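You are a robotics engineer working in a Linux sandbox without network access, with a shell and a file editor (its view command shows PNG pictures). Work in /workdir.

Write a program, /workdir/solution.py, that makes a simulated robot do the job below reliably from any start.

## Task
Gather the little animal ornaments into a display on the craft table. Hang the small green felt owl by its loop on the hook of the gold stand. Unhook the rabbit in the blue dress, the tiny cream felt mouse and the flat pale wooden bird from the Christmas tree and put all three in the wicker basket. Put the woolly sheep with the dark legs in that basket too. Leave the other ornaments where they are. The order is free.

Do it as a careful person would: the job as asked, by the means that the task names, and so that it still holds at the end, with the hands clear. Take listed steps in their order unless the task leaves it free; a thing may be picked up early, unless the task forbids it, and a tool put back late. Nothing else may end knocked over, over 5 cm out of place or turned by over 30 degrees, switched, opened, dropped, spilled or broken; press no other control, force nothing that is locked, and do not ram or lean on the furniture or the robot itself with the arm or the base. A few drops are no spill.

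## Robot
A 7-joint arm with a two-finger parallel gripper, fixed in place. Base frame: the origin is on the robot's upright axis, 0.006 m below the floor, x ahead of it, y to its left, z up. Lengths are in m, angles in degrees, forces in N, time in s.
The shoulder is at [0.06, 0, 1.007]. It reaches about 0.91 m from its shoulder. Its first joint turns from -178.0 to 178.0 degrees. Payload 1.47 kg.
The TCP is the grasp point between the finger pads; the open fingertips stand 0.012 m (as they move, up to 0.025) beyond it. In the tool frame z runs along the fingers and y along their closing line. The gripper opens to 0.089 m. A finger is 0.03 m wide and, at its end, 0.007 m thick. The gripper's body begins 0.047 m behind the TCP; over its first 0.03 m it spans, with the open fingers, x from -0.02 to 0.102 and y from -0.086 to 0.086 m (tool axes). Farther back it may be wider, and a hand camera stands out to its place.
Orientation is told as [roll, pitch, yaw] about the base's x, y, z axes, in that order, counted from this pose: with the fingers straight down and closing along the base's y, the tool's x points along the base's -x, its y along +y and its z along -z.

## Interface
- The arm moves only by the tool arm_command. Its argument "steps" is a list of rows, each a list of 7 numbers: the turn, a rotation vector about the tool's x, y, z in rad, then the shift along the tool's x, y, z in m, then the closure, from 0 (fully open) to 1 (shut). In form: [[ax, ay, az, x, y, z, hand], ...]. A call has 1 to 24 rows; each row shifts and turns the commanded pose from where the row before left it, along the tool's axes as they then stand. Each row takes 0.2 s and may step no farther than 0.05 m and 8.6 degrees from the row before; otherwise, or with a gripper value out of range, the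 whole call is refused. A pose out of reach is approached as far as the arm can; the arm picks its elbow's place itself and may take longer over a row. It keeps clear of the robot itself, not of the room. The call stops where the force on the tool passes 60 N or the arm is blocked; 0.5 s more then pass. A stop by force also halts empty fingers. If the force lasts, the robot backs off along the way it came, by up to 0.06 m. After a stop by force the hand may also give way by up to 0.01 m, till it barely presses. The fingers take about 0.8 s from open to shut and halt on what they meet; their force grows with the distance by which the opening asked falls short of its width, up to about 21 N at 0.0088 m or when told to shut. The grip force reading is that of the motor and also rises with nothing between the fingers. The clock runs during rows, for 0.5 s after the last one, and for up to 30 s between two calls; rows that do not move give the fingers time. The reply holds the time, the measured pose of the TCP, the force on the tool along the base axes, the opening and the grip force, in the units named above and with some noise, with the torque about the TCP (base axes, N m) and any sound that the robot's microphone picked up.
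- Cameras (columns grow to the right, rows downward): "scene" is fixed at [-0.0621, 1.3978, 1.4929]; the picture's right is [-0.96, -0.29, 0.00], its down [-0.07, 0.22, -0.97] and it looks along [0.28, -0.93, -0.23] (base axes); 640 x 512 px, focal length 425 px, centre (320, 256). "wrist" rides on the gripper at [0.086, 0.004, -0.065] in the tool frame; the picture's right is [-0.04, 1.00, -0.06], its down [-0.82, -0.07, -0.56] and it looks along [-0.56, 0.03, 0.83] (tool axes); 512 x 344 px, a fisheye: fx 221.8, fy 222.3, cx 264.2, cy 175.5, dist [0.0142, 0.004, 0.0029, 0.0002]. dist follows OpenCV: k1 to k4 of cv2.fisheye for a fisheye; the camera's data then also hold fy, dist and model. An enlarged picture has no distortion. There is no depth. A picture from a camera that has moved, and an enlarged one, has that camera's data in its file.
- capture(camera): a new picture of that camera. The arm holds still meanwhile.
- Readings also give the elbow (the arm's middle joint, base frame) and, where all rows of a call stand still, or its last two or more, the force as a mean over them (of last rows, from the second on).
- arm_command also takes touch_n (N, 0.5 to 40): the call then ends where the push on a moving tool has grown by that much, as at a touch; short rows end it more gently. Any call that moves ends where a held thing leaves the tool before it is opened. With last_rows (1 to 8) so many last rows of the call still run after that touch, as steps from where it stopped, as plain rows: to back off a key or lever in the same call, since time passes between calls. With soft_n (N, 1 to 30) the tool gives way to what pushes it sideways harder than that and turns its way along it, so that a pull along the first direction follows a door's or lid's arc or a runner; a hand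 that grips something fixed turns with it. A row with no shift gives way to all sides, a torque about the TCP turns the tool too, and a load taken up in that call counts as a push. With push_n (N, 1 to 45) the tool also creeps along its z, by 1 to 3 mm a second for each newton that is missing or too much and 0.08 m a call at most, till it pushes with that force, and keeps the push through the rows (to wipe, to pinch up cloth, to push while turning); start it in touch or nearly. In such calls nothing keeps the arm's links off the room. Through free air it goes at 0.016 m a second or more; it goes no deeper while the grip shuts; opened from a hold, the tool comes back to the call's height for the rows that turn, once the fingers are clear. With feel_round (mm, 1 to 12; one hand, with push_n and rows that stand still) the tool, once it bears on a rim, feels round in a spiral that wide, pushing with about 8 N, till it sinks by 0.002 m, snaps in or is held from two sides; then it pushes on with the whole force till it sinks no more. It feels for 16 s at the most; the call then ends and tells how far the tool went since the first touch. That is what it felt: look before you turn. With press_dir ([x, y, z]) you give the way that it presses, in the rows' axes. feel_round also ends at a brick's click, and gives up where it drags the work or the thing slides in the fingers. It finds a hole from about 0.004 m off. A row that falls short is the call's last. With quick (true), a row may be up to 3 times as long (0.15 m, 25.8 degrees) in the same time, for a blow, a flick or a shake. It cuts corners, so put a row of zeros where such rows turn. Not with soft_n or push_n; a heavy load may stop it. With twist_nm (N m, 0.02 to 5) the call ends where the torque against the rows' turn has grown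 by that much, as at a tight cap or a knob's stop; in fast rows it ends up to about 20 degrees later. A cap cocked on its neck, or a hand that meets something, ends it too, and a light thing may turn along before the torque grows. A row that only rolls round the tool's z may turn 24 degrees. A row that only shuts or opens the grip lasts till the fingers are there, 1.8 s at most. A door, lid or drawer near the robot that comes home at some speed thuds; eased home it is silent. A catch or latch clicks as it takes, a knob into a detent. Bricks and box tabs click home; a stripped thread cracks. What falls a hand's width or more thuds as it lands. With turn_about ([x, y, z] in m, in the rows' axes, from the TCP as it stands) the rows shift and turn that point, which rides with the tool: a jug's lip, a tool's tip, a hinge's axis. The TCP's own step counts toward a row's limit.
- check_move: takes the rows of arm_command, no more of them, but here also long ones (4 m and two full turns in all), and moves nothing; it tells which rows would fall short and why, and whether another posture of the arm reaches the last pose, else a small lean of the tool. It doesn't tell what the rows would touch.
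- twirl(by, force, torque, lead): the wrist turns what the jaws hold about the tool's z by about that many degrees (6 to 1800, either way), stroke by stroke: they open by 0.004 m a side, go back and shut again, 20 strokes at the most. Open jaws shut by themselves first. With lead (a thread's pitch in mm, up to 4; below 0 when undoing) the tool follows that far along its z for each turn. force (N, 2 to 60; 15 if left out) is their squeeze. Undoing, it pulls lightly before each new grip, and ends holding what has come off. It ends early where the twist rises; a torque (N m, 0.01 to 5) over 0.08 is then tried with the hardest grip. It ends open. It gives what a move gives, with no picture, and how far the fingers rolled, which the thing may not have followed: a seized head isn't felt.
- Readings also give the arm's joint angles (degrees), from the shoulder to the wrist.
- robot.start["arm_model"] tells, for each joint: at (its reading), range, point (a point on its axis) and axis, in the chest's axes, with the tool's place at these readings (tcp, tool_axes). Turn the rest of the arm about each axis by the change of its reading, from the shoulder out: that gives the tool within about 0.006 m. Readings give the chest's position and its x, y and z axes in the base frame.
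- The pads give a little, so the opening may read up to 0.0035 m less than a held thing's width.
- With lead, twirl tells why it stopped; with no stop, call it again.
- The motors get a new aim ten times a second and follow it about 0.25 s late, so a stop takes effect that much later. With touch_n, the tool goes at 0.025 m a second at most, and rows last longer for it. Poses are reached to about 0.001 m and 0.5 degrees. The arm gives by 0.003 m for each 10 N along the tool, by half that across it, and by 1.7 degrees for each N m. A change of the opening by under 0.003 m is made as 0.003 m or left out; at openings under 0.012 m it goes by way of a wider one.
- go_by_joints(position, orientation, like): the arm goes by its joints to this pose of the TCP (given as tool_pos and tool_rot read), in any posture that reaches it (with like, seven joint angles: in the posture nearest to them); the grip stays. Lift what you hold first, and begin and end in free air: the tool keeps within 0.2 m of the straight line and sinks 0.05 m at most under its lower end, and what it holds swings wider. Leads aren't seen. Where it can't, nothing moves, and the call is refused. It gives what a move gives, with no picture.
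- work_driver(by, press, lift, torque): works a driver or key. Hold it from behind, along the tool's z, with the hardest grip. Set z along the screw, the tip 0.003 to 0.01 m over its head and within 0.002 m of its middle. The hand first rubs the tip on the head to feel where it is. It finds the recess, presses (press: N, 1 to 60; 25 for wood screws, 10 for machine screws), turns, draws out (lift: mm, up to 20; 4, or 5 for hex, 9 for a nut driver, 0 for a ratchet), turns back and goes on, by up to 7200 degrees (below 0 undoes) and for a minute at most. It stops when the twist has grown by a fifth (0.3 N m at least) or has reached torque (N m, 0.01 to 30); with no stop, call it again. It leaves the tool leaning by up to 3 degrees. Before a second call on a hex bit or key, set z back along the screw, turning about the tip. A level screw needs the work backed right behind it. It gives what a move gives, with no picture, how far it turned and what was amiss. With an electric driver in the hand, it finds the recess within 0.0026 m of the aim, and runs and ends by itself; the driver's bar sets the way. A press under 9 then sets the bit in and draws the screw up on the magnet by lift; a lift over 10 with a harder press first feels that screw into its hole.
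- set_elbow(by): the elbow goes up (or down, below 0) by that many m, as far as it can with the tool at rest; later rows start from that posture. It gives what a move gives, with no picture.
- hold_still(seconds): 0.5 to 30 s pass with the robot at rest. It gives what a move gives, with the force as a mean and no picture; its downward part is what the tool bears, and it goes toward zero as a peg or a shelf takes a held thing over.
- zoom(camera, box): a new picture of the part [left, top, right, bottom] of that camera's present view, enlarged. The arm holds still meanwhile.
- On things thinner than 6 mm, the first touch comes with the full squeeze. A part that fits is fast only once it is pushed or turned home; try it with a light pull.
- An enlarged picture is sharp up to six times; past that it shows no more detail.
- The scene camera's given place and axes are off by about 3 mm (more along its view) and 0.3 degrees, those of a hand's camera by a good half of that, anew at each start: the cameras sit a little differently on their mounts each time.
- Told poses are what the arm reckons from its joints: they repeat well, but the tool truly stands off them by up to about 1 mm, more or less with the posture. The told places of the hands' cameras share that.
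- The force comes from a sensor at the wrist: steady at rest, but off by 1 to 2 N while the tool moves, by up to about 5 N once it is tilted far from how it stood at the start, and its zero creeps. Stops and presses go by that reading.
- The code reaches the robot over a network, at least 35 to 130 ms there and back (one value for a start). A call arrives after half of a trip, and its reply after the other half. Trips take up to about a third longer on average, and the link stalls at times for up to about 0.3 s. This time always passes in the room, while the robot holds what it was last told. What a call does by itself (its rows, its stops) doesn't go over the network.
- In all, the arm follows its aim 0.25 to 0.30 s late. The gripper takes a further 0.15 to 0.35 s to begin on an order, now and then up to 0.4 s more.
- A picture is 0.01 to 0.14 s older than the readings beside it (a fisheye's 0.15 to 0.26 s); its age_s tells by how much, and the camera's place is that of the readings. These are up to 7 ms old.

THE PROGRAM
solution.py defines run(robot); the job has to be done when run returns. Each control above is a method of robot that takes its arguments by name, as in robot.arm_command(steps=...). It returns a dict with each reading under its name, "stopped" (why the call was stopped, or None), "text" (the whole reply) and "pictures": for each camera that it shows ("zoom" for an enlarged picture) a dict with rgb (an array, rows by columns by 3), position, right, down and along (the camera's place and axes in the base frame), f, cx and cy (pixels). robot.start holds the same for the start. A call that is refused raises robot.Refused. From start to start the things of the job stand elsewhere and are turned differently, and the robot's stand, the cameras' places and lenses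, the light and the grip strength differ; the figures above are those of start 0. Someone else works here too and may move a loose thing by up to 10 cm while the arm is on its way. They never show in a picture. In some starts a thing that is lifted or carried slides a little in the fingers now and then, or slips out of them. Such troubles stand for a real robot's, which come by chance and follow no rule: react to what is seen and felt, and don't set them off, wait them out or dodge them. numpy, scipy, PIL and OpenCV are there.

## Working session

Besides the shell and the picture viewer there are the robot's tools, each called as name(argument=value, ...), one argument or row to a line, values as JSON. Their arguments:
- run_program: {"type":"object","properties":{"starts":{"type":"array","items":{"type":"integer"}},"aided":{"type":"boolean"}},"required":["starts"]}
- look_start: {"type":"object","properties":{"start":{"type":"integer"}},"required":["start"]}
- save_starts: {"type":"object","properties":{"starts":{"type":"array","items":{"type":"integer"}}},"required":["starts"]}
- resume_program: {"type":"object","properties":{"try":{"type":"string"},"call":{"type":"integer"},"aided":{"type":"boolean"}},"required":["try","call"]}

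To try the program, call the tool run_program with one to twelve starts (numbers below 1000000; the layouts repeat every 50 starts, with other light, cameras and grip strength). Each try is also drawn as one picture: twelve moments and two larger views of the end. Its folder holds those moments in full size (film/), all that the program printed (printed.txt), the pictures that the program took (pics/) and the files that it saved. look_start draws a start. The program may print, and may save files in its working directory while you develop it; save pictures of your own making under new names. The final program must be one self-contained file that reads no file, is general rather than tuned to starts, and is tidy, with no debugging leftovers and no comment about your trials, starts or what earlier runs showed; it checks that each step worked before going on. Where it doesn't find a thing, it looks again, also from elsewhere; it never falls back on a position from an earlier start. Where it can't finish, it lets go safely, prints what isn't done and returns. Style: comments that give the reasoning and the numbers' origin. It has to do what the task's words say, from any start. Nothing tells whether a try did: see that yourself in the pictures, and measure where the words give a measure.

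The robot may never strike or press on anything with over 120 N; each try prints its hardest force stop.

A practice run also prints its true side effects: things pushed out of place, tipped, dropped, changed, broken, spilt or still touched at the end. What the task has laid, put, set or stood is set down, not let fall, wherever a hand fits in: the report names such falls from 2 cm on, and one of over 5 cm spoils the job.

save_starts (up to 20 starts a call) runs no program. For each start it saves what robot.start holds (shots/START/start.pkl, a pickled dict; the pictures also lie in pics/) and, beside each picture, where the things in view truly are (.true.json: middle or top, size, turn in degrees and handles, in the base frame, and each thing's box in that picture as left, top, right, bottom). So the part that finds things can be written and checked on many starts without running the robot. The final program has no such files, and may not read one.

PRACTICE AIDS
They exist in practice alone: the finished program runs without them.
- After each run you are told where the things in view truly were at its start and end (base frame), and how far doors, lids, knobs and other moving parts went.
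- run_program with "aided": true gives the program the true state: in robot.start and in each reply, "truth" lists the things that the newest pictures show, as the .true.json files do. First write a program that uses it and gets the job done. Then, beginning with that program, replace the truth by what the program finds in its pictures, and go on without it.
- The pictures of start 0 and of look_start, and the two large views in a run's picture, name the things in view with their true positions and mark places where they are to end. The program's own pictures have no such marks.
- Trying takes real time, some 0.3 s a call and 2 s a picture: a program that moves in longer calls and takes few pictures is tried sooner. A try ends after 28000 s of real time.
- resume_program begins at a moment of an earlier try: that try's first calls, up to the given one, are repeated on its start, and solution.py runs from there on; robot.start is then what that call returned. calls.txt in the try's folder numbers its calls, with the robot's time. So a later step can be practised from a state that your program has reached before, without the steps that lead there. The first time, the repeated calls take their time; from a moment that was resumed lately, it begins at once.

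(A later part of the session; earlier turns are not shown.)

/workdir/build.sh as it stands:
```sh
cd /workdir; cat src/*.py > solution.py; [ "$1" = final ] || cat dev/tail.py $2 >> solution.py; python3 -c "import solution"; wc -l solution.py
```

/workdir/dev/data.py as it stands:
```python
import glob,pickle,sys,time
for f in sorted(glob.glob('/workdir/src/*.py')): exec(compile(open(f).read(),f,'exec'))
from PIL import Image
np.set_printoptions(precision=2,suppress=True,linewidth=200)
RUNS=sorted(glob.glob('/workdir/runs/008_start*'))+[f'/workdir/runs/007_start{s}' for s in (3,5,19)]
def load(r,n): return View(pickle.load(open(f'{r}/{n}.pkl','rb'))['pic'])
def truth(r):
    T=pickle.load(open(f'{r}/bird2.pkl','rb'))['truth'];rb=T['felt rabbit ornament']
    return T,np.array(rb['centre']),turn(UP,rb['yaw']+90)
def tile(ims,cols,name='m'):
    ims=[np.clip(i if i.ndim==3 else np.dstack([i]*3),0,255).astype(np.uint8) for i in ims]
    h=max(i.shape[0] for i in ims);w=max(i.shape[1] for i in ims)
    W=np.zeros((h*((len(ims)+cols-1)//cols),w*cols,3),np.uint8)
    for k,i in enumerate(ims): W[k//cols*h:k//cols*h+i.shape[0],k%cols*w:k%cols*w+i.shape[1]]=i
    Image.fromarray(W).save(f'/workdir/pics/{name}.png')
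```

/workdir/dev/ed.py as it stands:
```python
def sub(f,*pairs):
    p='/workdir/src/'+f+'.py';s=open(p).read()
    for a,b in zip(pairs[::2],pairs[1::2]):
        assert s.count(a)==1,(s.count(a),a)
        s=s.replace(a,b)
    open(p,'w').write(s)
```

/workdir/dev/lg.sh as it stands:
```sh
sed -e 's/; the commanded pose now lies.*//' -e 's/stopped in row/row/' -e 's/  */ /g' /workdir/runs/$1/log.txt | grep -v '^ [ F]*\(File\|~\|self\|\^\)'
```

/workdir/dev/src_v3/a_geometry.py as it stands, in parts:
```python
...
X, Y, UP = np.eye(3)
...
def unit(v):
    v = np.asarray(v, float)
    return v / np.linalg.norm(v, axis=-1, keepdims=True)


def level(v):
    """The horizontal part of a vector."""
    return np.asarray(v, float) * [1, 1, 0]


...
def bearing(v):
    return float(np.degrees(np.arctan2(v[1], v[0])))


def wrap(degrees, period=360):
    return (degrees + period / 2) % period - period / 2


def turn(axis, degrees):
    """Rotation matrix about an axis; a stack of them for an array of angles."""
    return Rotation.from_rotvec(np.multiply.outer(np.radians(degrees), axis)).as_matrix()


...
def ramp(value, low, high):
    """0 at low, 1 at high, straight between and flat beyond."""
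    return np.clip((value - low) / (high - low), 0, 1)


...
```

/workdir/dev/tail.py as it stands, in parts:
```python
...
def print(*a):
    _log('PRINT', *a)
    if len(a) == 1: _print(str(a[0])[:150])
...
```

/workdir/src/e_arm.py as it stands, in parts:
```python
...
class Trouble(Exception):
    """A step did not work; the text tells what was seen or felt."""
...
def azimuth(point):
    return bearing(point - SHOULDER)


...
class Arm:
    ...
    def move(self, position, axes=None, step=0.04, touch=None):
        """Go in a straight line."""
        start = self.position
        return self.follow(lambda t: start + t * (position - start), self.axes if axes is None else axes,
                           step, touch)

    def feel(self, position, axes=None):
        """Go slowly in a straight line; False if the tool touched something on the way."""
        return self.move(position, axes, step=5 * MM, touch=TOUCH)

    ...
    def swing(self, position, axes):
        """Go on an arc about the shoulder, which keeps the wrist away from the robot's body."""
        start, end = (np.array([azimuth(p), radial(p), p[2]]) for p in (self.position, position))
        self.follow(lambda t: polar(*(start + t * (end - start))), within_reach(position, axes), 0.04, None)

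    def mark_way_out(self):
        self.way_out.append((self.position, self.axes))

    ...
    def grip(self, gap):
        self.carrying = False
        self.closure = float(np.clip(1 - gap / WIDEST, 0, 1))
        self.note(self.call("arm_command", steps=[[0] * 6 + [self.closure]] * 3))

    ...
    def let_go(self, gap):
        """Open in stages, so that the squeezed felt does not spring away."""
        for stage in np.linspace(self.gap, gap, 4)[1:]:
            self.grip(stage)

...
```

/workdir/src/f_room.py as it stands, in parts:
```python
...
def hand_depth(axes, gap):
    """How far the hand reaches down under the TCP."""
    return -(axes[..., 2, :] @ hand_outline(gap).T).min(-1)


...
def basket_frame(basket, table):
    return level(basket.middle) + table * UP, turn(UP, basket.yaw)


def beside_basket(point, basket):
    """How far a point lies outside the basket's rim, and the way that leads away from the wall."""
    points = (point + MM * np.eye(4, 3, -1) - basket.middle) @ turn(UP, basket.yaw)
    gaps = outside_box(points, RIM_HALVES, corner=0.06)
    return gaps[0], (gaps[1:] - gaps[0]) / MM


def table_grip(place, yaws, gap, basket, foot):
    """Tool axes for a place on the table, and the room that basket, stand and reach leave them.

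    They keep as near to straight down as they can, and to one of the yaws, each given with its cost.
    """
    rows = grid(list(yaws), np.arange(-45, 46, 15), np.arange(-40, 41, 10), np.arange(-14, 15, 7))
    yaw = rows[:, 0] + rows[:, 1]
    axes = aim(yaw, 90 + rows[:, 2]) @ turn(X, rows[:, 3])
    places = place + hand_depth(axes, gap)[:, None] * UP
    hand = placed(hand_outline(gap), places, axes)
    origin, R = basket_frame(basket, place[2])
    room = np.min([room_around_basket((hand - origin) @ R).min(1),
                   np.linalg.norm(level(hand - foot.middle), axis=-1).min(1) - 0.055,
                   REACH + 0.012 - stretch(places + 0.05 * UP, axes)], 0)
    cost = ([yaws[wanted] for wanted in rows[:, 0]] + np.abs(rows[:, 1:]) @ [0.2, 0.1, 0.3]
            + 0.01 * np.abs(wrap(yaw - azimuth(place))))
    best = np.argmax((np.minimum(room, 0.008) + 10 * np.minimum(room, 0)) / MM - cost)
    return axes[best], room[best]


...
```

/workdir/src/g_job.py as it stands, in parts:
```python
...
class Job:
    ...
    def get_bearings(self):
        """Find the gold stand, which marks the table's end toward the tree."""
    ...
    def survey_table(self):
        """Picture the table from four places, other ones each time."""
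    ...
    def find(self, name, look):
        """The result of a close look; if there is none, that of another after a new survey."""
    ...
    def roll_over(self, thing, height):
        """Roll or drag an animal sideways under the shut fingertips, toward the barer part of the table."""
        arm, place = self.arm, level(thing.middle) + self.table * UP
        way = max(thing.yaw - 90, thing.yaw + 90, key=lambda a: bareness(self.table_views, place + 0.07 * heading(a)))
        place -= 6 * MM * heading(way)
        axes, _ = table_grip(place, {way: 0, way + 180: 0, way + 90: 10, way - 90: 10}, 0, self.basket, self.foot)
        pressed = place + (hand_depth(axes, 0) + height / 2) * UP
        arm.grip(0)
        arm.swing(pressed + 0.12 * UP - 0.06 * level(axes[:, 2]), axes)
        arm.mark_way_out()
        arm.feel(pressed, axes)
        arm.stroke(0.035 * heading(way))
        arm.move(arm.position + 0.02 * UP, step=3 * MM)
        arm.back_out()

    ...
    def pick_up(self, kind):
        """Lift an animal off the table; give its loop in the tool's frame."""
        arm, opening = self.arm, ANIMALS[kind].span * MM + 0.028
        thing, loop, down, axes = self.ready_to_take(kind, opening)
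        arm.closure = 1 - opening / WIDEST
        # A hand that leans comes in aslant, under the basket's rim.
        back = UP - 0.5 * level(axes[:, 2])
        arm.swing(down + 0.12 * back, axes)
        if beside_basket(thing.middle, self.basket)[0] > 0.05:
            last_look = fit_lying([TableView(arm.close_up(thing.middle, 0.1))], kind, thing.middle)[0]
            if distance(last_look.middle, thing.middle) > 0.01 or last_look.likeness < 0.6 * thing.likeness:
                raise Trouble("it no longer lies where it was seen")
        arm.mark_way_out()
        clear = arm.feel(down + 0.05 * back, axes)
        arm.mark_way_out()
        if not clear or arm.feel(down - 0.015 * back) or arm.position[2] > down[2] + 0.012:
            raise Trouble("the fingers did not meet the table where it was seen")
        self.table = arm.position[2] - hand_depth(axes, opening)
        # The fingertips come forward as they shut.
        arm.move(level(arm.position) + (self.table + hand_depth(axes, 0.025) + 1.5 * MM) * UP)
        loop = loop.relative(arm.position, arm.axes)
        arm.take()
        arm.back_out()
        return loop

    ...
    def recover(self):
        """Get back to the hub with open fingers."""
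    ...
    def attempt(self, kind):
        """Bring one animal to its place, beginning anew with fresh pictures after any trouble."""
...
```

```bash
cd /workdir; ls runs | tail -7; sh dev/lg.sh 032_start153 | cut -c1-190 | sed -n 30,130p
```

```text
031_start119
032_start153
032_start157
032_start160
032_start161
032_start168
032_start169
 FIT Loop lying_loop knot=[ 0.4 -0. 0.784] seen=[0.244 0.23 ]
25 pick_up:1121 t40 [ 0.41 -0.007 0.897] [-12 -18 11 147 4 51 82] [ 0. -0.2 -0.1] 0.078 0.1
 FIT Lying fit:sheep/1 likeness=0.67 middle=[ 0.409 -0.005 0.776] yaw=277.42 origin=[ 0.409 -0.025 0.776]
27 pick_up:1127 t44 [ 0.41 -0.007 0.826] [-12 -9 11 153 3 35 82] [0.3 0.1 0.2] 0.078 0.0
28 pick_up:1129 t47 [ 0.41 -0.007 0.775] [-13 1 11 154 0 24 84] [-0.1 0. 1. ] 0.078 0.3 row 12: TOUCH
29 pick_up:1133 t48 [ 0.409 -0.007 0.785] [-13 -1 11 154 1 26 84] [0.1 0. 0.1] 0.078 0.0
30 take:758 t49 [ 0.41 -0.007 0.788] [-13 -2 12 154 1 27 84] [-1.2 -0.5 6.1] 0.0333 18.5
31 take:759 t50 [ 0.41 -0.008 0.788] [-13 -2 12 154 1 28 84] [-3. 0.2 8.1] 0.0273 26.1
32 pick_up:1136 t52 [ 0.41 -0.007 0.824] [-12 -8 11 153 4 35 82] [ 0.2 -0.1 -0.2] 0.0269 25.1
33 pick_up:1136 t54 [ 0.409 -0.007 0.897] [-12 -18 11 147 4 51 82] [-0.2 -0.1 0.4] 0.0269 25.4
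34 _run:1498 t57 [0.59 0.148 0.907] [ -1 19 18 103 -7 59 1] [-0.2 -0.5 0.3] 0.0269 24.8
35 _run:1498 t63 [0.59 0.147 0.788] [ 1 30 16 109 -12 43 4] [0.2 0.1 1.1] 0.0269 25.0
36 _run:1498 t64 [0.589 0.147 0.788] [ 1 30 16 109 -12 43 4] [-1.2 -0.5 2.1] 0.0269 25.2 row 2: TOUCH
37 _run:1498 t66 [0.59 0.147 0.789] [ 1 30 16 109 -12 43 4] [-0.3 -0.4 0.6] 0.0395 5.2
38 _run:1498 t68 [0.59 0.147 0.789] [ 1 30 16 109 -12 43 4] [-0.1 -0.2 0.2] 0.0497 1.0
39 _run:1498 t70 [0.59 0.147 0.789] [ 1 30 16 109 -12 43 4] [-0.1 -0.4 0.4] 0.0605 0.2
40 _run:1498 t71 [0.589 0.147 0.908] [ 0 19 18 103 -7 59 0] [ 0.3 -0.2 -0.1] 0.0598 0.0
41 _run:1499 t73 [0.589 0.147 0.909] [ 0 19 18 103 -7 59 0] [ 0. 0. -0.1] 0.0 21.4
42 _run:1503 t75 [0.617 0.093 0.879] [-19 38 23 85 18 76 -33] [-0.2 -0.6 0.8] 0.0 21.0
43 _run:1503 t78 [0.616 0.094 0.789] [-18 46 21 87 17 68 -36] [-0.2 0.1 0.4] 0.0 21.6
44 _run:1504 t83 [0.565 0.195 0.789] [-12 38 25 102 21 56 -31] [ 0.1 -0.3 0.5] 0.0 20.4
45 _run:1505 t85 [0.583 0.158 0.809] [-15 38 24 97 20 62 -32] [-0.2 -0.2 0.6] 0.0 21.4
46 _run:1505 t86 [0.584 0.158 0.929] [-16 28 25 92 22 76 -27] [0.4 0. 0.1] 0.0 21.4
47 to_table:981 t89 [0.46 0.129 1.219] [-12 -4 27 79 2 105 -2] [-0.1 -0.3 0.3] 0.0889 0.0
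48 straighten:775 t91 [0.459 0.129 1.219] [ 16 -4 1 79 0 105 0] [ 0. -0.4 0.6] 0.0889 0.0
49 survey_table:1013 t94 [0.344 0.374 1.249] [ 30 -20 16 101 9 68 -6] [ 0.8 -0.3 0.1] 0.0889 0.1
51 survey_table:1013 t97 [0.316 0.239 1.151] [ 30 -48 8 136 10 62 -9] [ 0.4 -0.5 0.2] 0.0889 0.1
53 survey_table:1013 t99 [0.476 0.218 1.25 ] [ 20 -20 6 101 3 68 -2] [ 0.5 -0.3 0.4] 0.0889 0.1
55 survey_table:1013 t101 [0.393 0.108 1.149] [ 16 -48 2 137 2 60 -2] [ 0.4 -0.3 0.2] 0.0889 0.0
 FIT Lying basket/4 likeness=0.68 middle=[0.451 0.351 0.858] yaw=296.89 origin=[0.451 0.351 0.858]
 FIT Lying basket/4 likeness=0.67 middle=[0.45 0.353 0.856] yaw=299.44 origin=[0.45 0.353 0.856]
 FIT Lying foot/4 likeness=0.82 middle=[0.73 0.022 0.785] yaw=90.51 origin=[0.73 0.022 0.785]
 FIT Lying foot/4 likeness=0.77 middle=[0.745 0.009 0.763] yaw=196.84 origin=[0.745 0.009 0.763]
PRINT --- sheep
57 look_at_basket:1057 t107 [0.393 0.348 1.018] [ 39 -6 -5 122 37 60 -30] [ 0.8 -0.5 0.9] 0.0889 0.0
 FIT Lying basket/1 likeness=0.75 middle=[0.452 0.352 0.847] yaw=475.61 origin=[0.452 0.352 0.847]
 FIT Lying basket/1 likeness=0.47 middle=[0.441 0.302 0.847] yaw=206.45 origin=[0.441 0.302 0.847]
 FIT Lying sheep/4 likeness=0.51 middle=[0.529 0.038 0.779] yaw=178.32 origin=[0.509 0.041 0.779]
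 FIT Lying sheep/4 likeness=0.43 middle=[0.549 0.237 0.771] yaw=267.38 origin=[0.546 0.217 0.771]
59 look_at_animal:1040 t112 [0.456 0.102 0.903] [ 14 -17 2 152 -5 27 15] [ 0.3 -0.2 0.3] 0.0889 0.1
61 look_at_animal:1040 t113 [ 0.465 -0.007 0.904] [ 10 -18 -12 153 -3 28 -4] [-0.1 -0.3 0.3] 0.0889 0.0
 FIT Lying sheep/2 likeness=0.53 middle=[0.527 0.036 0.776] yaw=171.37 origin=[0.508 0.042 0.776]
 FIT Lying sheep/2 likeness=0.28 middle=[ 0.496 -0.053 0.774] yaw=-7.41 origin=[ 0.516 -0.053 0.774]
 FIT Lying fit:owl/2 likeness=0.76 middle=[0.525 0.033 0.777] yaw=268.03 origin=[0.524 0.008 0.777]
 FIT Lying fit:sheep/2 likeness=0.53 middle=[0.528 0.036 0.775] yaw=169.51 origin=[0.509 0.042 0.775]
63 look_at_animal:1040 t116 [0.476 0.191 0.903] [ 19 -7 6 143 -6 27 14] [ 0.5 -0.5 0.5] 0.0889 0.1
65 look_at_animal:1040 t118 [0.507 0.087 0.903] [ 15 -8 -4 143 3 27 -8] [ 0.2 -0.3 0.3] 0.0889 0.1
 FIT Lying sheep/2 likeness=0.62 middle=[0.542 0.24 0.779] yaw=19.97 origin=[0.561 0.244 0.779]
 FIT Lying sheep/2 likeness=0.36 middle=[0.626 0.349 0.768] yaw=220.68 origin=[0.613 0.334 0.768]
 FIT Lying fit:owl/2 likeness=0.52 middle=[0.543 0.244 0.775] yaw=287.26 origin=[0.551 0.22 0.775]
 FIT Lying fit:sheep/2 likeness=0.62 middle=[0.542 0.24 0.779] yaw=19.97 origin=[0.561 0.244 0.779]
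 FIT Loop lying_loop knot=[0.558 0.241 0.779] seen=[0.603 0.345]
 FIT Loop lying_loop knot=[0.537 0.224 0.787] seen=[0.367 0.083]
67 roll_over:1089 t122 [0.507 0.087 0.903] [ 15 -8 -4 143 3 27 -8] [ 0.1 -0.3 0.4] 0.0 20.4
68 roll_over:1090 t125 [0.557 0.232 0.923] [21 27 -4 88 19 79 65] [-0.2 -0.3 0.9] 0.0 19.7
69 roll_over:1092 t128 [0.551 0.237 0.875] [22 29 -3 93 19 72 64] [-0.2 -0.6 2.4] 0.0 20.4 row 12: TOUCH
70 stroke:736 t134 [0.556 0.21 0.853] [20 30 -4 95 19 70 61] [-0.6 -0.3 0.9] 0.0 20.2
71 roll_over:1094 t136 [0.556 0.209 0.873] [19 28 -4 94 19 72 62] [-0.7 0. 0.5] 0.0 20.7
72 roll_over:1095 t137 [0.557 0.232 0.923] [20 27 -3 88 19 79 65] [-0.4 0.3 0.5] 0.0 20.2
 FIT Lying sheep/4 likeness=0.51 middle=[0.529 0.038 0.779] yaw=178.32 origin=[0.509 0.041 0.779]
 FIT Lying sheep/4 likeness=0.43 middle=[0.549 0.237 0.771] yaw=267.38 origin=[0.546 0.217 0.771]
73 look_at_animal:1040 t141 [0.456 0.102 0.903] [ 20 -17 -5 152 -10 28 18] [ 0.1 -0.5 0.9] 0.0889 0.0
75 look_at_animal:1040 t143 [ 0.465 -0.007 0.903] [ 15 -19 -18 153 -8 27 -1] [-0.1 -0.1 0.1] 0.0889 0.0
 FIT Lying sheep/2 likeness=0.53 middle=[0.527 0.036 0.776] yaw=171.22 origin=[0.508 0.042 0.776]
 FIT Lying sheep/2 likeness=0.31 middle=[ 0.497 -0.053 0.776] yaw=-10.94 origin=[ 0.517 -0.055 0.776]
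 FIT Lying fit:owl/2 likeness=0.76 middle=[0.524 0.033 0.777] yaw=269.45 origin=[0.524 0.008 0.777]
 FIT Lying fit:sheep/2 likeness=0.53 middle=[0.527 0.036 0.776] yaw=171.3 origin=[0.508 0.041 0.776]
77 look_at_animal:1040 t146 [0.475 0.192 0.903] [ 26 -7 -1 143 -7 27 15] [ 0.2 -0.3 0.6] 0.0889 0.0
79 look_at_animal:1040 t148 [0.507 0.087 0.904] [ 22 -8 -11 143 0 27 -6] [-0.1 -0.2 0.5] 0.0889 0.0
 FIT Lying sheep/2 likeness=0.62 middle=[0.542 0.239 0.779] yaw=17.4 origin=[0.562 0.243 0.779]
 FIT Lying sheep/2 likeness=0.35 middle=[0.627 0.346 0.773] yaw=222.55 origin=[0.614 0.331 0.773]
 FIT Lying fit:owl/2 likeness=0.51 middle=[0.55 0.239 0.784] yaw=303.94 origin=[0.564 0.218 0.784]
 FIT Lying fit:sheep/2 likeness=0.62 middle=[0.543 0.238 0.781] yaw=17.54 origin=[0.562 0.242 0.781]
 FIT Loop lying_loop knot=[0.559 0.241 0.779] seen=[0.565 0.33 ]
 FIT Loop lying_loop knot=[0.538 0.229 0.778] seen=[0.241 0.186]
81 roll_over:1089 t151 [0.507 0.087 0.904] [ 22 -8 -11 143 0 27 -6] [-0.2 -0.2 0.6] 0.0 22.8
82 roll_over:1090 t154 [0.552 0.226 0.922] [ 26 20 -10 99 24 69 64] [-0.1 -0.2 0.5] 0.0 22.4
83 roll_over:1092 t157 [0.547 0.234 0.874] [ 26 23 -9 103 26 62 61] [-0.3 -0.5 1.3] 0.0 23.2 row 12: TOUCH
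84 stroke:736 t162 [0.553 0.207 0.853] [ 24 24 -10 105 27 60 57] [0. 0. 0.7] 0.0 22.9
85 roll_over:1094 t165 [0.553 0.207 0.873] [ 24 23 -10 104 26 63 58] [ 0.1 -0.3 0.3] 0.0 22.4
86 roll_over:1095 t167 [0.552 0.226 0.922] [ 26 20 -10 99 24 69 64] [-0.2 0.1 0.6] 0.0 22.9
 FIT Lying sheep/4 likeness=0.51 middle=[0.529 0.038 0.779] yaw=178.32 origin=[0.509 0.041 0.779]
 FIT Lying sheep/4 likeness=0.43 middle=[0.549 0.237 0.771] yaw=267.38 origin=[0.546 0.217 0.771]
87 look_at_animal:1040 t171 [0.456 0.102 0.903] [ 25 -17 -10 152 -13 28 21] [ 0.2 -0.2 0.1] 0.0889 0.1
89 look_at_animal:1040 t173 [ 0.465 -0.007 0.904] [ 20 -19 -23 152 -11 28 2] [ 0.1 -0.1 0.7] 0.0889 0.1
 FIT Lying sheep/2 likeness=0.53 middle=[0.527 0.036 0.776] yaw=172.23 origin=[0.508 0.042 0.776]
 FIT Lying sheep/2 likeness=0.29 middle=[ 0.498 -0.053 0.777] yaw=-11.15 origin=[ 0.518 -0.054 0.777]
 FIT Lying fit:owl/2 likeness=0.75 middle=[0.524 0.034 0.778] yaw=270.3 origin=[0.525 0.009 0.778]
 FIT Lying fit:sheep/2 likeness=0.53 middle=[0.528 0.036 0.776] yaw=171.06 origin=[0.508 0.042 0.776]
91 look_at_animal:1040 t175 [0.476 0.191 0.903] [ 32 -7 -6 142 -8 28 16] [ 0.3 -0.1 0.7] 0.0889 0.0
93 look_at_animal:1040 t176 [0.506 0.086 0.903] [ 27 -8 -17 144 -1 27 -5] [0.3 0. 0.2] 0.0889 0.0
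 FIT Lying sheep/2 likeness=0.62 middle=[0.542 0.241 0.778] yaw=19.92 origin=[0.562 0.245 0.778]
 FIT Lying sheep/2 likeness=0.35 middle=[0.624 0.345 0.779] yaw=220.75 origin=[0.61 0.33 0.779]
 FIT Lying fit:owl/2 likeness=0.52 middle=[0.544 0.244 0.774] yaw=109.66 origin=[0.536 0.268 0.774]
 FIT Lying fit:sheep/2 likeness=0.62 middle=[0.542 0.241 0.778] yaw=20.0 origin=[0.562 0.245 0.778]
 FIT Loop lying_loop knot=[0.559 0.243 0.776] seen=[0.548 0.347]
 FIT Loop lying_loop knot=[0.53 0.24 0.786] seen=[0.13 0.287]
95 roll_over:1089 t180 [0.506 0.086 0.903] [ 27 -8 -17 144 -1 26 -5] [0.5 0. 0.5] 0.0 19.3
96 roll_over:1090 t182 [0.558 0.234 0.923] [ 31 28 -16 87 24 81 62] [-0.5 0.3 1. ] 0.0 19.2
97 roll_over:1092 t185 [0.552 0.238 0.875] [ 31 30 -15 92 25 74 61] [-0.3 -0.4 1.4] 0.0 19.0 row 12: TOUCH
98 stroke:736 t191 [0.557 0.212 0.852] [ 29 31 -15 94 25 72 57] [-0.3 0. 0.5] 0.0 18.2
```

```bash
cd /workdir/dev; ls ../runs/032_start153/*look_at_animal* | wc -l; python3 - <<'E'
from data import *
fs=sorted(glob.glob('/workdir/runs/032_start153/*look_at_animal*'))[1::2]
ims=[]
for f in fs[:20]+fs[-10:]:
    im=np.array(pickle.load(open(f,'rb'))['pic']['rgb']);im=cv2.resize(im,(300,300),interpolation=cv2.INTER_AREA)
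    cv2.putText(im,f.split('_start')[1][:7],(2,12),0,0.42,(255,255,0),1);ims.append(im)
tile(ims,6)
E
```

```text
108
```

View /workdir/pics/m.png

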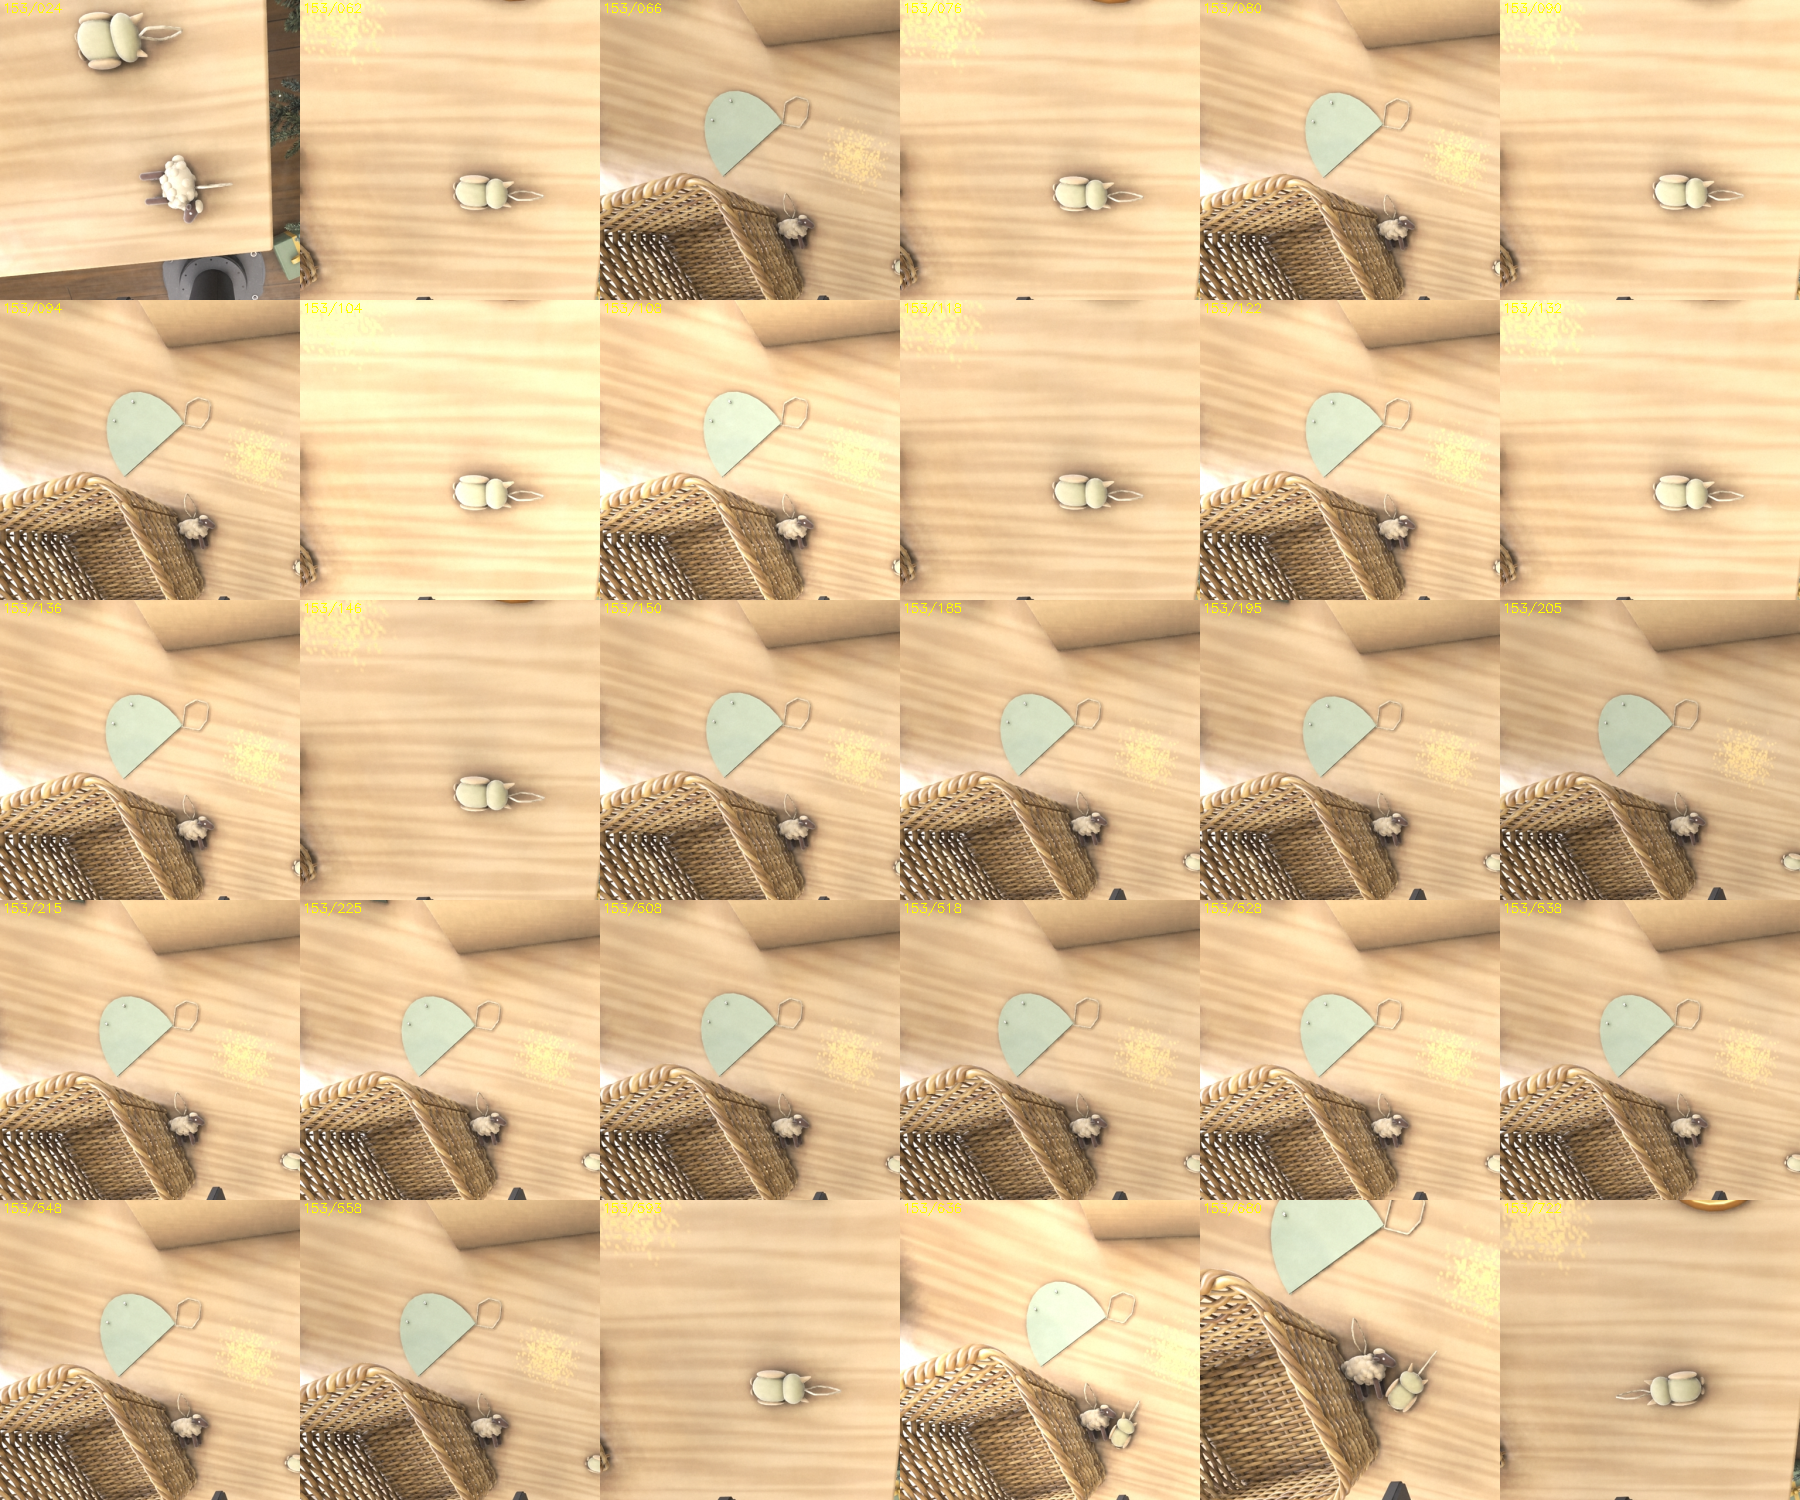

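```bash
cd /workdir; sh dev/lg.sh 032_start168 | grep -v 'FIT\|survey_table\|look_at\|straighten\|to_table' | cut -c1-170 | sed -n 8,75p; echo; sh dev/lg.sh 032_start169 | grep -v 'FIT\|survey_table\|look_at\|straighten\|to_table' | cut -c1-170 | sed -n 14,32p
```

```text
30 take:758 t49 [0.324 0.245 0.788] [ 9 0 34 152 0 28 90] [-2.5 -2.1 6.7] 0.0308 25.1
31 take:759 t50 [0.324 0.245 0.788] [ 9 0 34 152 0 28 90] [-1.7 -1.4 5.2] 0.0296 23.9
32 pick_up:1136 t52 [0.324 0.244 0.821] [ 10 -7 34 150 6 35 85] [-0.2 0.2 -0.3] 0.0296 24.2
33 pick_up:1136 t54 [0.324 0.245 0.894] [ 12 -18 30 145 11 51 81] [0. 0.2 0.2] 0.0296 23.9
34 _run:1498 t55 [0.403 0.333 0.909] [ 11 6 34 121 -5 54 86] [-0.3 0.3 -0.4] 0.0296 23.7
35 _run:1498 t60 [0.403 0.332 0.811] [ 14 17 30 126 -14 40 92] [-0.3 0.2 -0.1] 0.0296 24.1 row 22: TOUCH
36 _run:1498 t62 [0.403 0.332 0.811] [ 14 17 30 126 -14 40 92] [-0.3 0.1 -0.1] 0.0424 4.9
37 _run:1498 t63 [0.403 0.332 0.811] [ 14 17 30 126 -14 40 92] [-0.5 0.1 -0.3] 0.0504 1.4
38 _run:1498 t65 [0.403 0.332 0.811] [ 14 17 30 126 -14 40 92] [-0.4 0. -0.3] 0.06 0.1
39 _run:1498 t66 [0.403 0.333 0.91 ] [ 12 6 33 121 -4 54 85] [-0.3 0. -0.5] 0.06 0.2
40 _run:1499 t69 [0.403 0.333 0.909] [ 12 6 33 121 -4 54 85] [ 0. 0. -0.2] 0.0 16.9
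41 _run:1503 t72 [0.454 0.3 0.879] [ -6 29 36 103 14 72 -35] [-0.4 0.5 0.2] 0.0 16.5
42 _run:1503 t74 [0.454 0.305 0.832] [ -6 34 36 104 12 65 -36] [-0.3 0.2 0.3] 0.0 16.9 the forearm leant on something, up to 29 N stops so far: 1 row 7: the arm was block
PRINT trouble row 7: the arm was blocked; the commanded pose is now the measured one
45 set_down:1178 t80 [0.282 0.357 1.221] [ 56 -30 1 114 1 66 -1] [-0.2 -0.3 -0.1] 0.0 17.0 stops so far: 1
47 set_down:1181 t85 [-0.029 0.671 0.93 ] [ 90 47 14 55 -11 79 -86] [-0.2 0.4 -0.1] 0.0 17.2 stops so far: 1
48 set_down:1183 t91 [-0.032 0.672 0.811] [ 89 52 14 66 -13 63 -84] [-0.2 0.1 0. ] 0.0 16.8 stops so far: 1
49 set_down:1183 t93 [-0.032 0.672 0.784] [ 89 55 14 66 -14 60 -83] [ 0.2 -0.1 0.8] 0.0 16.5 stops so far: 1 row 8: TOUCH
50 set_down:1184 t95 [-0.032 0.672 0.784] [ 89 55 14 67 -14 60 -83] [ 0. -0.1 2.3] 0.02 0.1 stops so far: 1
51 set_down:1184 t97 [-0.032 0.672 0.784] [ 89 55 14 67 -14 60 -83] [-0.1 0.1 -0.1] 0.04 0.0 stops so far: 1
52 set_down:1184 t99 [-0.032 0.672 0.784] [ 89 55 14 67 -14 60 -83] [0.1 0.1 0. ] 0.06 0.2 stops so far: 1
PRINT --- sheep
PRINT The sheep: the sheep was not seen on the table.
PRINT The sheep: the sheep was not seen on the table.
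190 pick_up:1121 t299 [0.42 0.342 0.896] [ 35 10 9 117 -2 53 27] [ 0. 0.2 -0.1] 0.078 0.1 stops so far: 1
192 pick_up:1127 t303 [0.42 0.339 0.826] [ 35 16 8 122 -3 42 28] [-0.6 -0.7 -0.5] 0.078 0.1 stops so far: 1
193 pick_up:1129 t306 [0.42 0.341 0.776] [ 36 22 7 123 -5 34 30] [-0.6 0. 0.7] 0.078 0.4 stops so far: 1 row 12: TOUCH
194 pick_up:1133 t307 [0.42 0.34 0.787] [ 36 21 8 123 -5 36 30] [-0.3 -0.1 -0.2] 0.078 0.1 stops so far: 1
195 take:758 t310 [0.421 0.342 0.79 ] [ 36 21 8 122 -4 37 29] [-3.1 -1.4 8.2] 0.0376 25.2 stops so far: 1
196 take:759 t311 [0.421 0.342 0.791] [ 36 21 8 122 -5 37 30] [-2.2 0.2 6.7] 0.0356 22.3 stops so far: 1
197 pick_up:1136 t312 [0.42 0.337 0.822] [ 35 16 8 122 -4 41 28] [-0.2 -0.2 -0.3] 0.0356 22.9 stops so far: 1
198 pick_up:1136 t315 [0.42 0.342 0.897] [ 35 10 9 117 -2 54 27] [-0.5 -0.3 -0.2] 0.0348 25.7 stops so far: 1
199 lay_in_basket:1146 t317 [0.202 0.54 0.942] [ 53 6 24 123 -21 30 37] [ 0. -0.3 -0.1] 0.0348 25.9 stops so far: 1
200 lay_in_basket:1148 t320 [0.202 0.541 0.893] [ 55 11 22 125 -30 24 44] [-0.4 -0.1 -0.1] 0.0348 25.9 stops so far: 1
201 lay_in_basket:1150 t324 [0.201 0.541 0.798] [ 63 23 11 124 -50 14 62] [-0.8 -0.1 0.6] 0.0348 25.5 stops so far: 1 row 22: TOUCH
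202 lay_in_basket:1158 t325 [0.201 0.541 0.801] [ 62 23 11 125 -49 14 62] [-0.5 0. -0.4] 0.0348 25.1 stops so far: 1
203 lay_in_basket:1159 t327 [0.201 0.541 0.801] [ 62 23 11 125 -49 14 62] [-0.3 -0.2 -0.3] 0.046 5.3 stops so far: 1
204 lay_in_basket:1159 t329 [0.201 0.541 0.801] [ 62 23 11 125 -49 14 62] [ 0.1 -0.2 0.1] 0.0524 1.4 stops so far: 1
205 lay_in_basket:1159 t330 [0.201 0.541 0.801] [ 62 23 11 125 -49 14 62] [-0.4 -0.5 -0.1] 0.0612 0.2 stops so far: 1
206 lay_in_basket:1160 t332 [0.202 0.542 0.892] [ 54 11 22 125 -30 24 44] [-0.1 0.1 -0.2] 0.0612 0.0 stops so far: 1
207 lay_in_basket:1160 t334 [0.202 0.541 0.942] [ 52 6 25 123 -21 30 36] [-0.3 0. -0.4] 0.0612 0.0 stops so far: 1
208 lay_in_basket:1161 t336 [0.202 0.541 0.942] [ 52 6 25 123 -21 30 36] [-0.2 0. -0.4] 0.0364 20.1 stops so far: 1
PRINT The sheep: it clings to the fingers.
211 set_down:1178 t341 [0.282 0.356 1.221] [ 57 -30 0 115 0 66 0] [-0.2 -0.4 -0.2] 0.0252 24.4 stops so far: 1
213 set_down:1181 t346 [-0.039 0.67 0.93 ] [ 90 48 16 55 -13 79 -85] [-0.2 -0.4 -0.1] 0.0252 24.7 stops so far: 1
214 set_down:1183 t352 [-0.04 0.67 0.809] [ 90 52 14 66 -12 63 -84] [-0.1 -0.3 0. ] 0.0252 24.7 stops so far: 1
215 set_down:1183 t353 [-0.041 0.67 0.8 ] [ 90 53 14 66 -13 62 -84] [-0.4 -0.5 0.3] 0.0252 25.1 stops so far: 1 row 4: TOUCH
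216 set_down:1184 t356 [-0.041 0.67 0.799] [ 90 53 14 66 -13 62 -84] [-0.4 -0.2 0.2] 0.0368 0.0 stops so far: 1
217 set_down:1184 t357 [-0.041 0.67 0.799] [ 90 53 14 66 -13 62 -84] [-0.3 -0.3 0. ] 0.048 0.0 stops so far: 1
218 set_down:1184 t359 [-0.041 0.67 0.799] [ 90 53 14 66 -13 62 -84] [-0.4 -0.2 0.1] 0.06 0.0 stops so far: 1
PRINT The sheep: the sheep was not seen on the table.
PRINT The sheep: the sheep was not seen on the table.
PRINT sheep False
334 pick_up:1121 t532 [0.38 0.337 0.903] [ 40 4 6 124 -1 53 104] [-0.1 -0.1 -0.4] 0.058 0.2 stops so far: 1
336 pick_up:1127 t536 [0.38 0.337 0.833] [ 40 10 6 128 -2 41 105] [ 0.1 0.2 -0.4] 0.058 0.0 stops so far: 1
337 pick_up:1129 t538 [0.38 0.338 0.807] [ 40 14 6 129 -3 37 105] [ 0.1 -0.2 0.1] 0.058 0.0 stops so far: 1 row 7: TOUCH
PRINT trouble the fingers did not meet the table where it was seen
PRINT --- owl
PRINT scene [-0. 0.002 0.007] 0.6582231521606445
363 pick_up:1121 t573 [0.386 0.334 0.902] [ 20 4 26 124 -2 52 106] [ 0. 0. -0.1] 0.058 0.1 stops so far: 1
365 pick_up:1127 t577 [0.386 0.333 0.832] [ 21 12 25 128 -8 42 110] [ 0.2 0.2 -0.2] 0.058 0.1 stops so far: 1
366 pick_up:1129 t579 [0.386 0.335 0.806] [ 22 16 24 128 -10 38 112] [ 0. -0.1 -0.2] 0.058 0.0 stops so far: 1 row 8: TOUCH
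PRINT The owl: the fingers did not meet the table where it was seen.
PRINT scene [0. 0.002 0.007] 0.6726482510566711
392 pick_up:1121 t615 [0.391 0.329 0.902] [ 15 5 31 124 -3 53 109] [-0.4 -0.2 -0.2] 0.058 0.1 stops so far: 1
394 pick_up:1127 t619 [0.391 0.329 0.833] [ 16 12 29 128 -9 42 112] [-0.3 -0.1 0. ] 0.058 0.1 stops so far: 1
395 pick_up:1129 t621 [0.392 0.329 0.806] [ 17 16 28 129 -12 38 114] [-0.5 0.2 -0.5] 0.058 0.1 stops so far: 1 row 8: TOUCH
PRINT The owl: the fingers did not meet the table where it was seen.

36 _run:1498 t71 [0.154 0.819 0.798] [ 98 72 -30 51 44 31 62] [-0.5 -0.4 2.4] 0.0403 0.0
37 _run:1498 t72 [0.154 0.819 0.798] [ 98 72 -30 51 44 31 62] [ 0. -0.2 1.9] 0.0496 0.1
38 _run:1498 t74 [0.154 0.819 0.797] [ 98 72 -30 51 44 31 62] [-0.5 0.4 1.7] 0.0602 0.2
39 _run:1498 t76 [0.155 0.819 0.914] [ 98 62 -33 50 39 41 66] [-0.1 0. -0.3] 0.0595 0.1
40 _run:1499 t79 [0.154 0.819 0.914] [ 98 62 -33 50 39 42 66] [-0.1 0.2 -0.4] 0.0 19.8
41 _run:1503 t82 [0.17 0.835 0.904] [ 82 77 -16 19 32 53 14] [ 0.2 0.5 -0.2] 0.0 19.6 out of reach, approached as far as the arm can: row 8 (row 8: the arm is stretched; 
PRINT trouble the arm fell short of a pose
44 set_down:1178 t88 [0.21 0.392 1.22 ] [ 69 -30 0 115 0 65 0] [ 0. 0.1 -0.4] 0.0 20.2
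46 set_down:1181 t92 [0.2 0.491 0.935] [ 81 10 -8 111 2 60 -91] [ 0. 0.1 -0.1] 0.0 20.5
47 set_down:1183 t97 [0.2 0.49 0.817] [ 84 20 -10 119 5 42 -93] [ 0. -0.2 -0.5] 0.0 19.9
48 set_down:1183 t99 [0.2 0.49 0.789] [ 83 23 -9 119 6 38 -94] [ 0.1 -0.1 0.9] 0.0 19.1 row 8: TOUCH
49 set_down:1184 t101 [0.2 0.49 0.79] [ 83 23 -9 119 6 38 -94] [0.1 0.9 2.1] 0.0195 0.0
50 set_down:1184 t103 [0.2 0.49 0.788] [ 83 23 -9 119 6 38 -94] [0.1 0.1 0.1] 0.0397 0.2
51 set_down:1184 t104 [0.2 0.49 0.788] [ 83 23 -9 119 6 38 -94] [-0.1 0.2 -0.2] 0.0595 0.0
PRINT --- sheep
71 pick_up:1121 t140 [0.134 0.8 0.92 ] [110 56 -37 67 7 29 52] [ 0.2 -0.4 -0.2] 0.0781 0.1
73 pick_up:1127 t144 [0.148 0.818 0.85 ] [105 66 -34 58 8 26 54] [-0.2 0.3 0. ] 0.0781 0.1
74 pick_up:1129 t146 [0.15 0.822 0.837] [104 69 -34 56 8 26 54] [-0.3 0.2 0.2] 0.0774 0.0 row 5: TOUCH
PRINT The sheep: the fingers did not meet the table where it was seen.
```

```bash
cd /workdir/dev; python3 - <<'E'
from data import *
ims=[]
fs=[]
for s in 157,160,161: fs+=sorted(glob.glob(f'/workdir/runs/032_start{s}/*look_at_animal*'))[1::2]
fs+=sorted(glob.glob('/workdir/runs/032_start168/*look_at_animal*'))[1::2][:8]+sorted(glob.glob('/workdir/runs/032_start168/*look_at_basket*'))[1:4]+sorted(glob.glob('/workdir/runs/032_start169/*look_at_animal*'))[3:4]
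for f in fs:
    im=np.array(pickle.load(open(f,'rb'))['pic']['rgb']);im=cv2.resize(im,(280,280),interpolation=cv2.INTER_AREA)
    cv2.putText(im,f.split('_start')[1][:7],(2,12),0,0.42,(255,0,0),1);ims.append(im)
tile(ims,6)
E
```

```text
(no output)
```

View /workdir/pics/m.png

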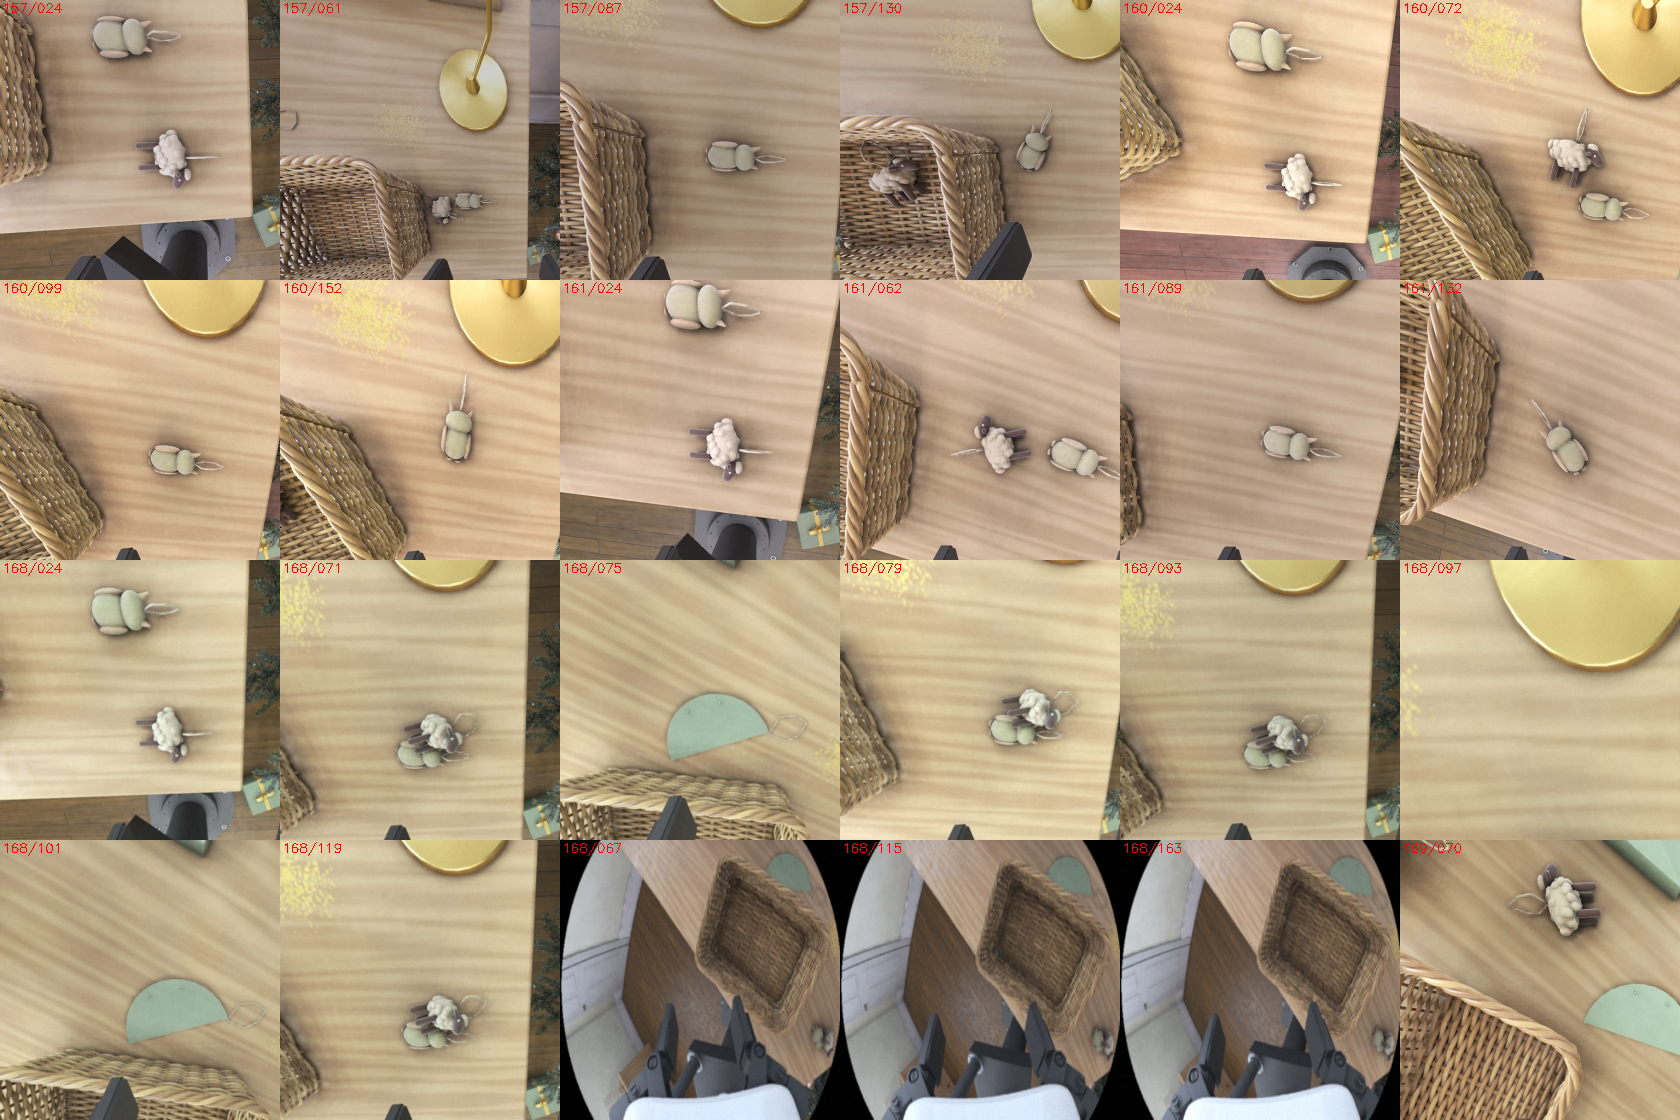

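```bash
cd /workdir/dev; python3 - <<'E'
from ed import *
sub('f_room','''                   np.linalg.norm(level(hand - foot.middle), axis=-1).min(1) - 0.055,
''','''                   np.linalg.norm(level(hand - foot.middle), axis=-1).min(1) - 0.055,
                   np.linalg.norm(level(places - 0.25 * axes[..., 2] - foot.middle), axis=-1) - 0.14,  # wrist and hook
''',
'''def table_grip(''','''def way_up(place, basket):
    """The way from a place on the table to free air, for each metre of rise: the basket's wall leans out."""
    gap, away = beside_basket(place, basket)
    return UP + 0.4 * ramp(gap, 0.1, 0.05) * away


def table_grip(''')
sub('g_job','''        arm.swing(pressed + 0.12 * UP - 0.06 * level(axes[:, 2]), axes)
        arm.mark_way_out()
        arm.feel(pressed, axes)
''','''        arm.swing(pressed + 0.12 * way_up(place, self.basket), axes)
        arm.mark_way_out()
        arm.feel(pressed, axes)
        if arm.position[2] > pressed[2] + height:
            raise Trouble("the hand met something on its way down")
''','''        # A hand that leans comes in aslant, under the basket's rim.
        back = UP - 0.5 * level(axes[:, 2])
''','''        back = way_up(down, self.basket)
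''')
E
cat > x10.py <<'E'

def _run(robot):
    job = Job(robot); job.get_bearings(); job.survey_table(); arm = job.arm
    rnd = np.random.default_rng(int(abs(robot.start['tool_pos'][0]) * 1e4))
    for kind in 'owl', 'sheep':
        try:
            job.find('basket', job.look_at_basket)
            job.pick_up(kind)
            origin, R = basket_frame(job.basket, job.table)
            e = unit(level(arm.position - origin)) @ turn(UP, -20 if kind == 'sheep' else 5)
            end = min((origin + t * e for t in np.arange(0, 0.3, 0.002)), key=lambda p: abs(beside_basket(p, job.basket)[0]))
            e = beside_basket(end, job.basket)[1]
            spot = end + 0.095 * e
            yaw = azimuth(spot) + wrap(bearing(e) + 90 + rnd.uniform(-40, 40) - azimuth(spot), 180)
            axes, _ = table_grip(spot, {yaw: 0}, 0.06, job.basket, job.foot)
            arm.swing(spot + 0.15 * UP, axes); arm.feel(spot); arm.let_go(0.06); arm.move(spot + 0.15 * UP)
            arm.grip(0)
            end += rnd.uniform(0.018, 0.03) * e
            axes, _ = table_grip(end, {bearing(e): 0, bearing(e) + 180: 0}, 0, job.basket, job.foot)
            low = (hand_depth(axes, 0) + 0.006) * UP
            arm.swing(spot + 0.05 * e + 0.12 * UP, axes); arm.feel(spot + 0.05 * e + low, axes)
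            arm.feel(end + low)
            arm.move(arm.position + 0.04 * e + 0.02 * UP, step=0.01); arm.move(arm.position + 0.12 * UP)
            arm.closure = 0.0
        except Trouble as e:
            print('trouble ' + str(e)); job.recover()
        job.survey_table()
        print('---', kind)
        print(f'{kind} {job.attempt(kind)}')
    job.recover()
E
cd ..; sh build.sh dev dev/x10.py
```

```text
1522 solution.py
```

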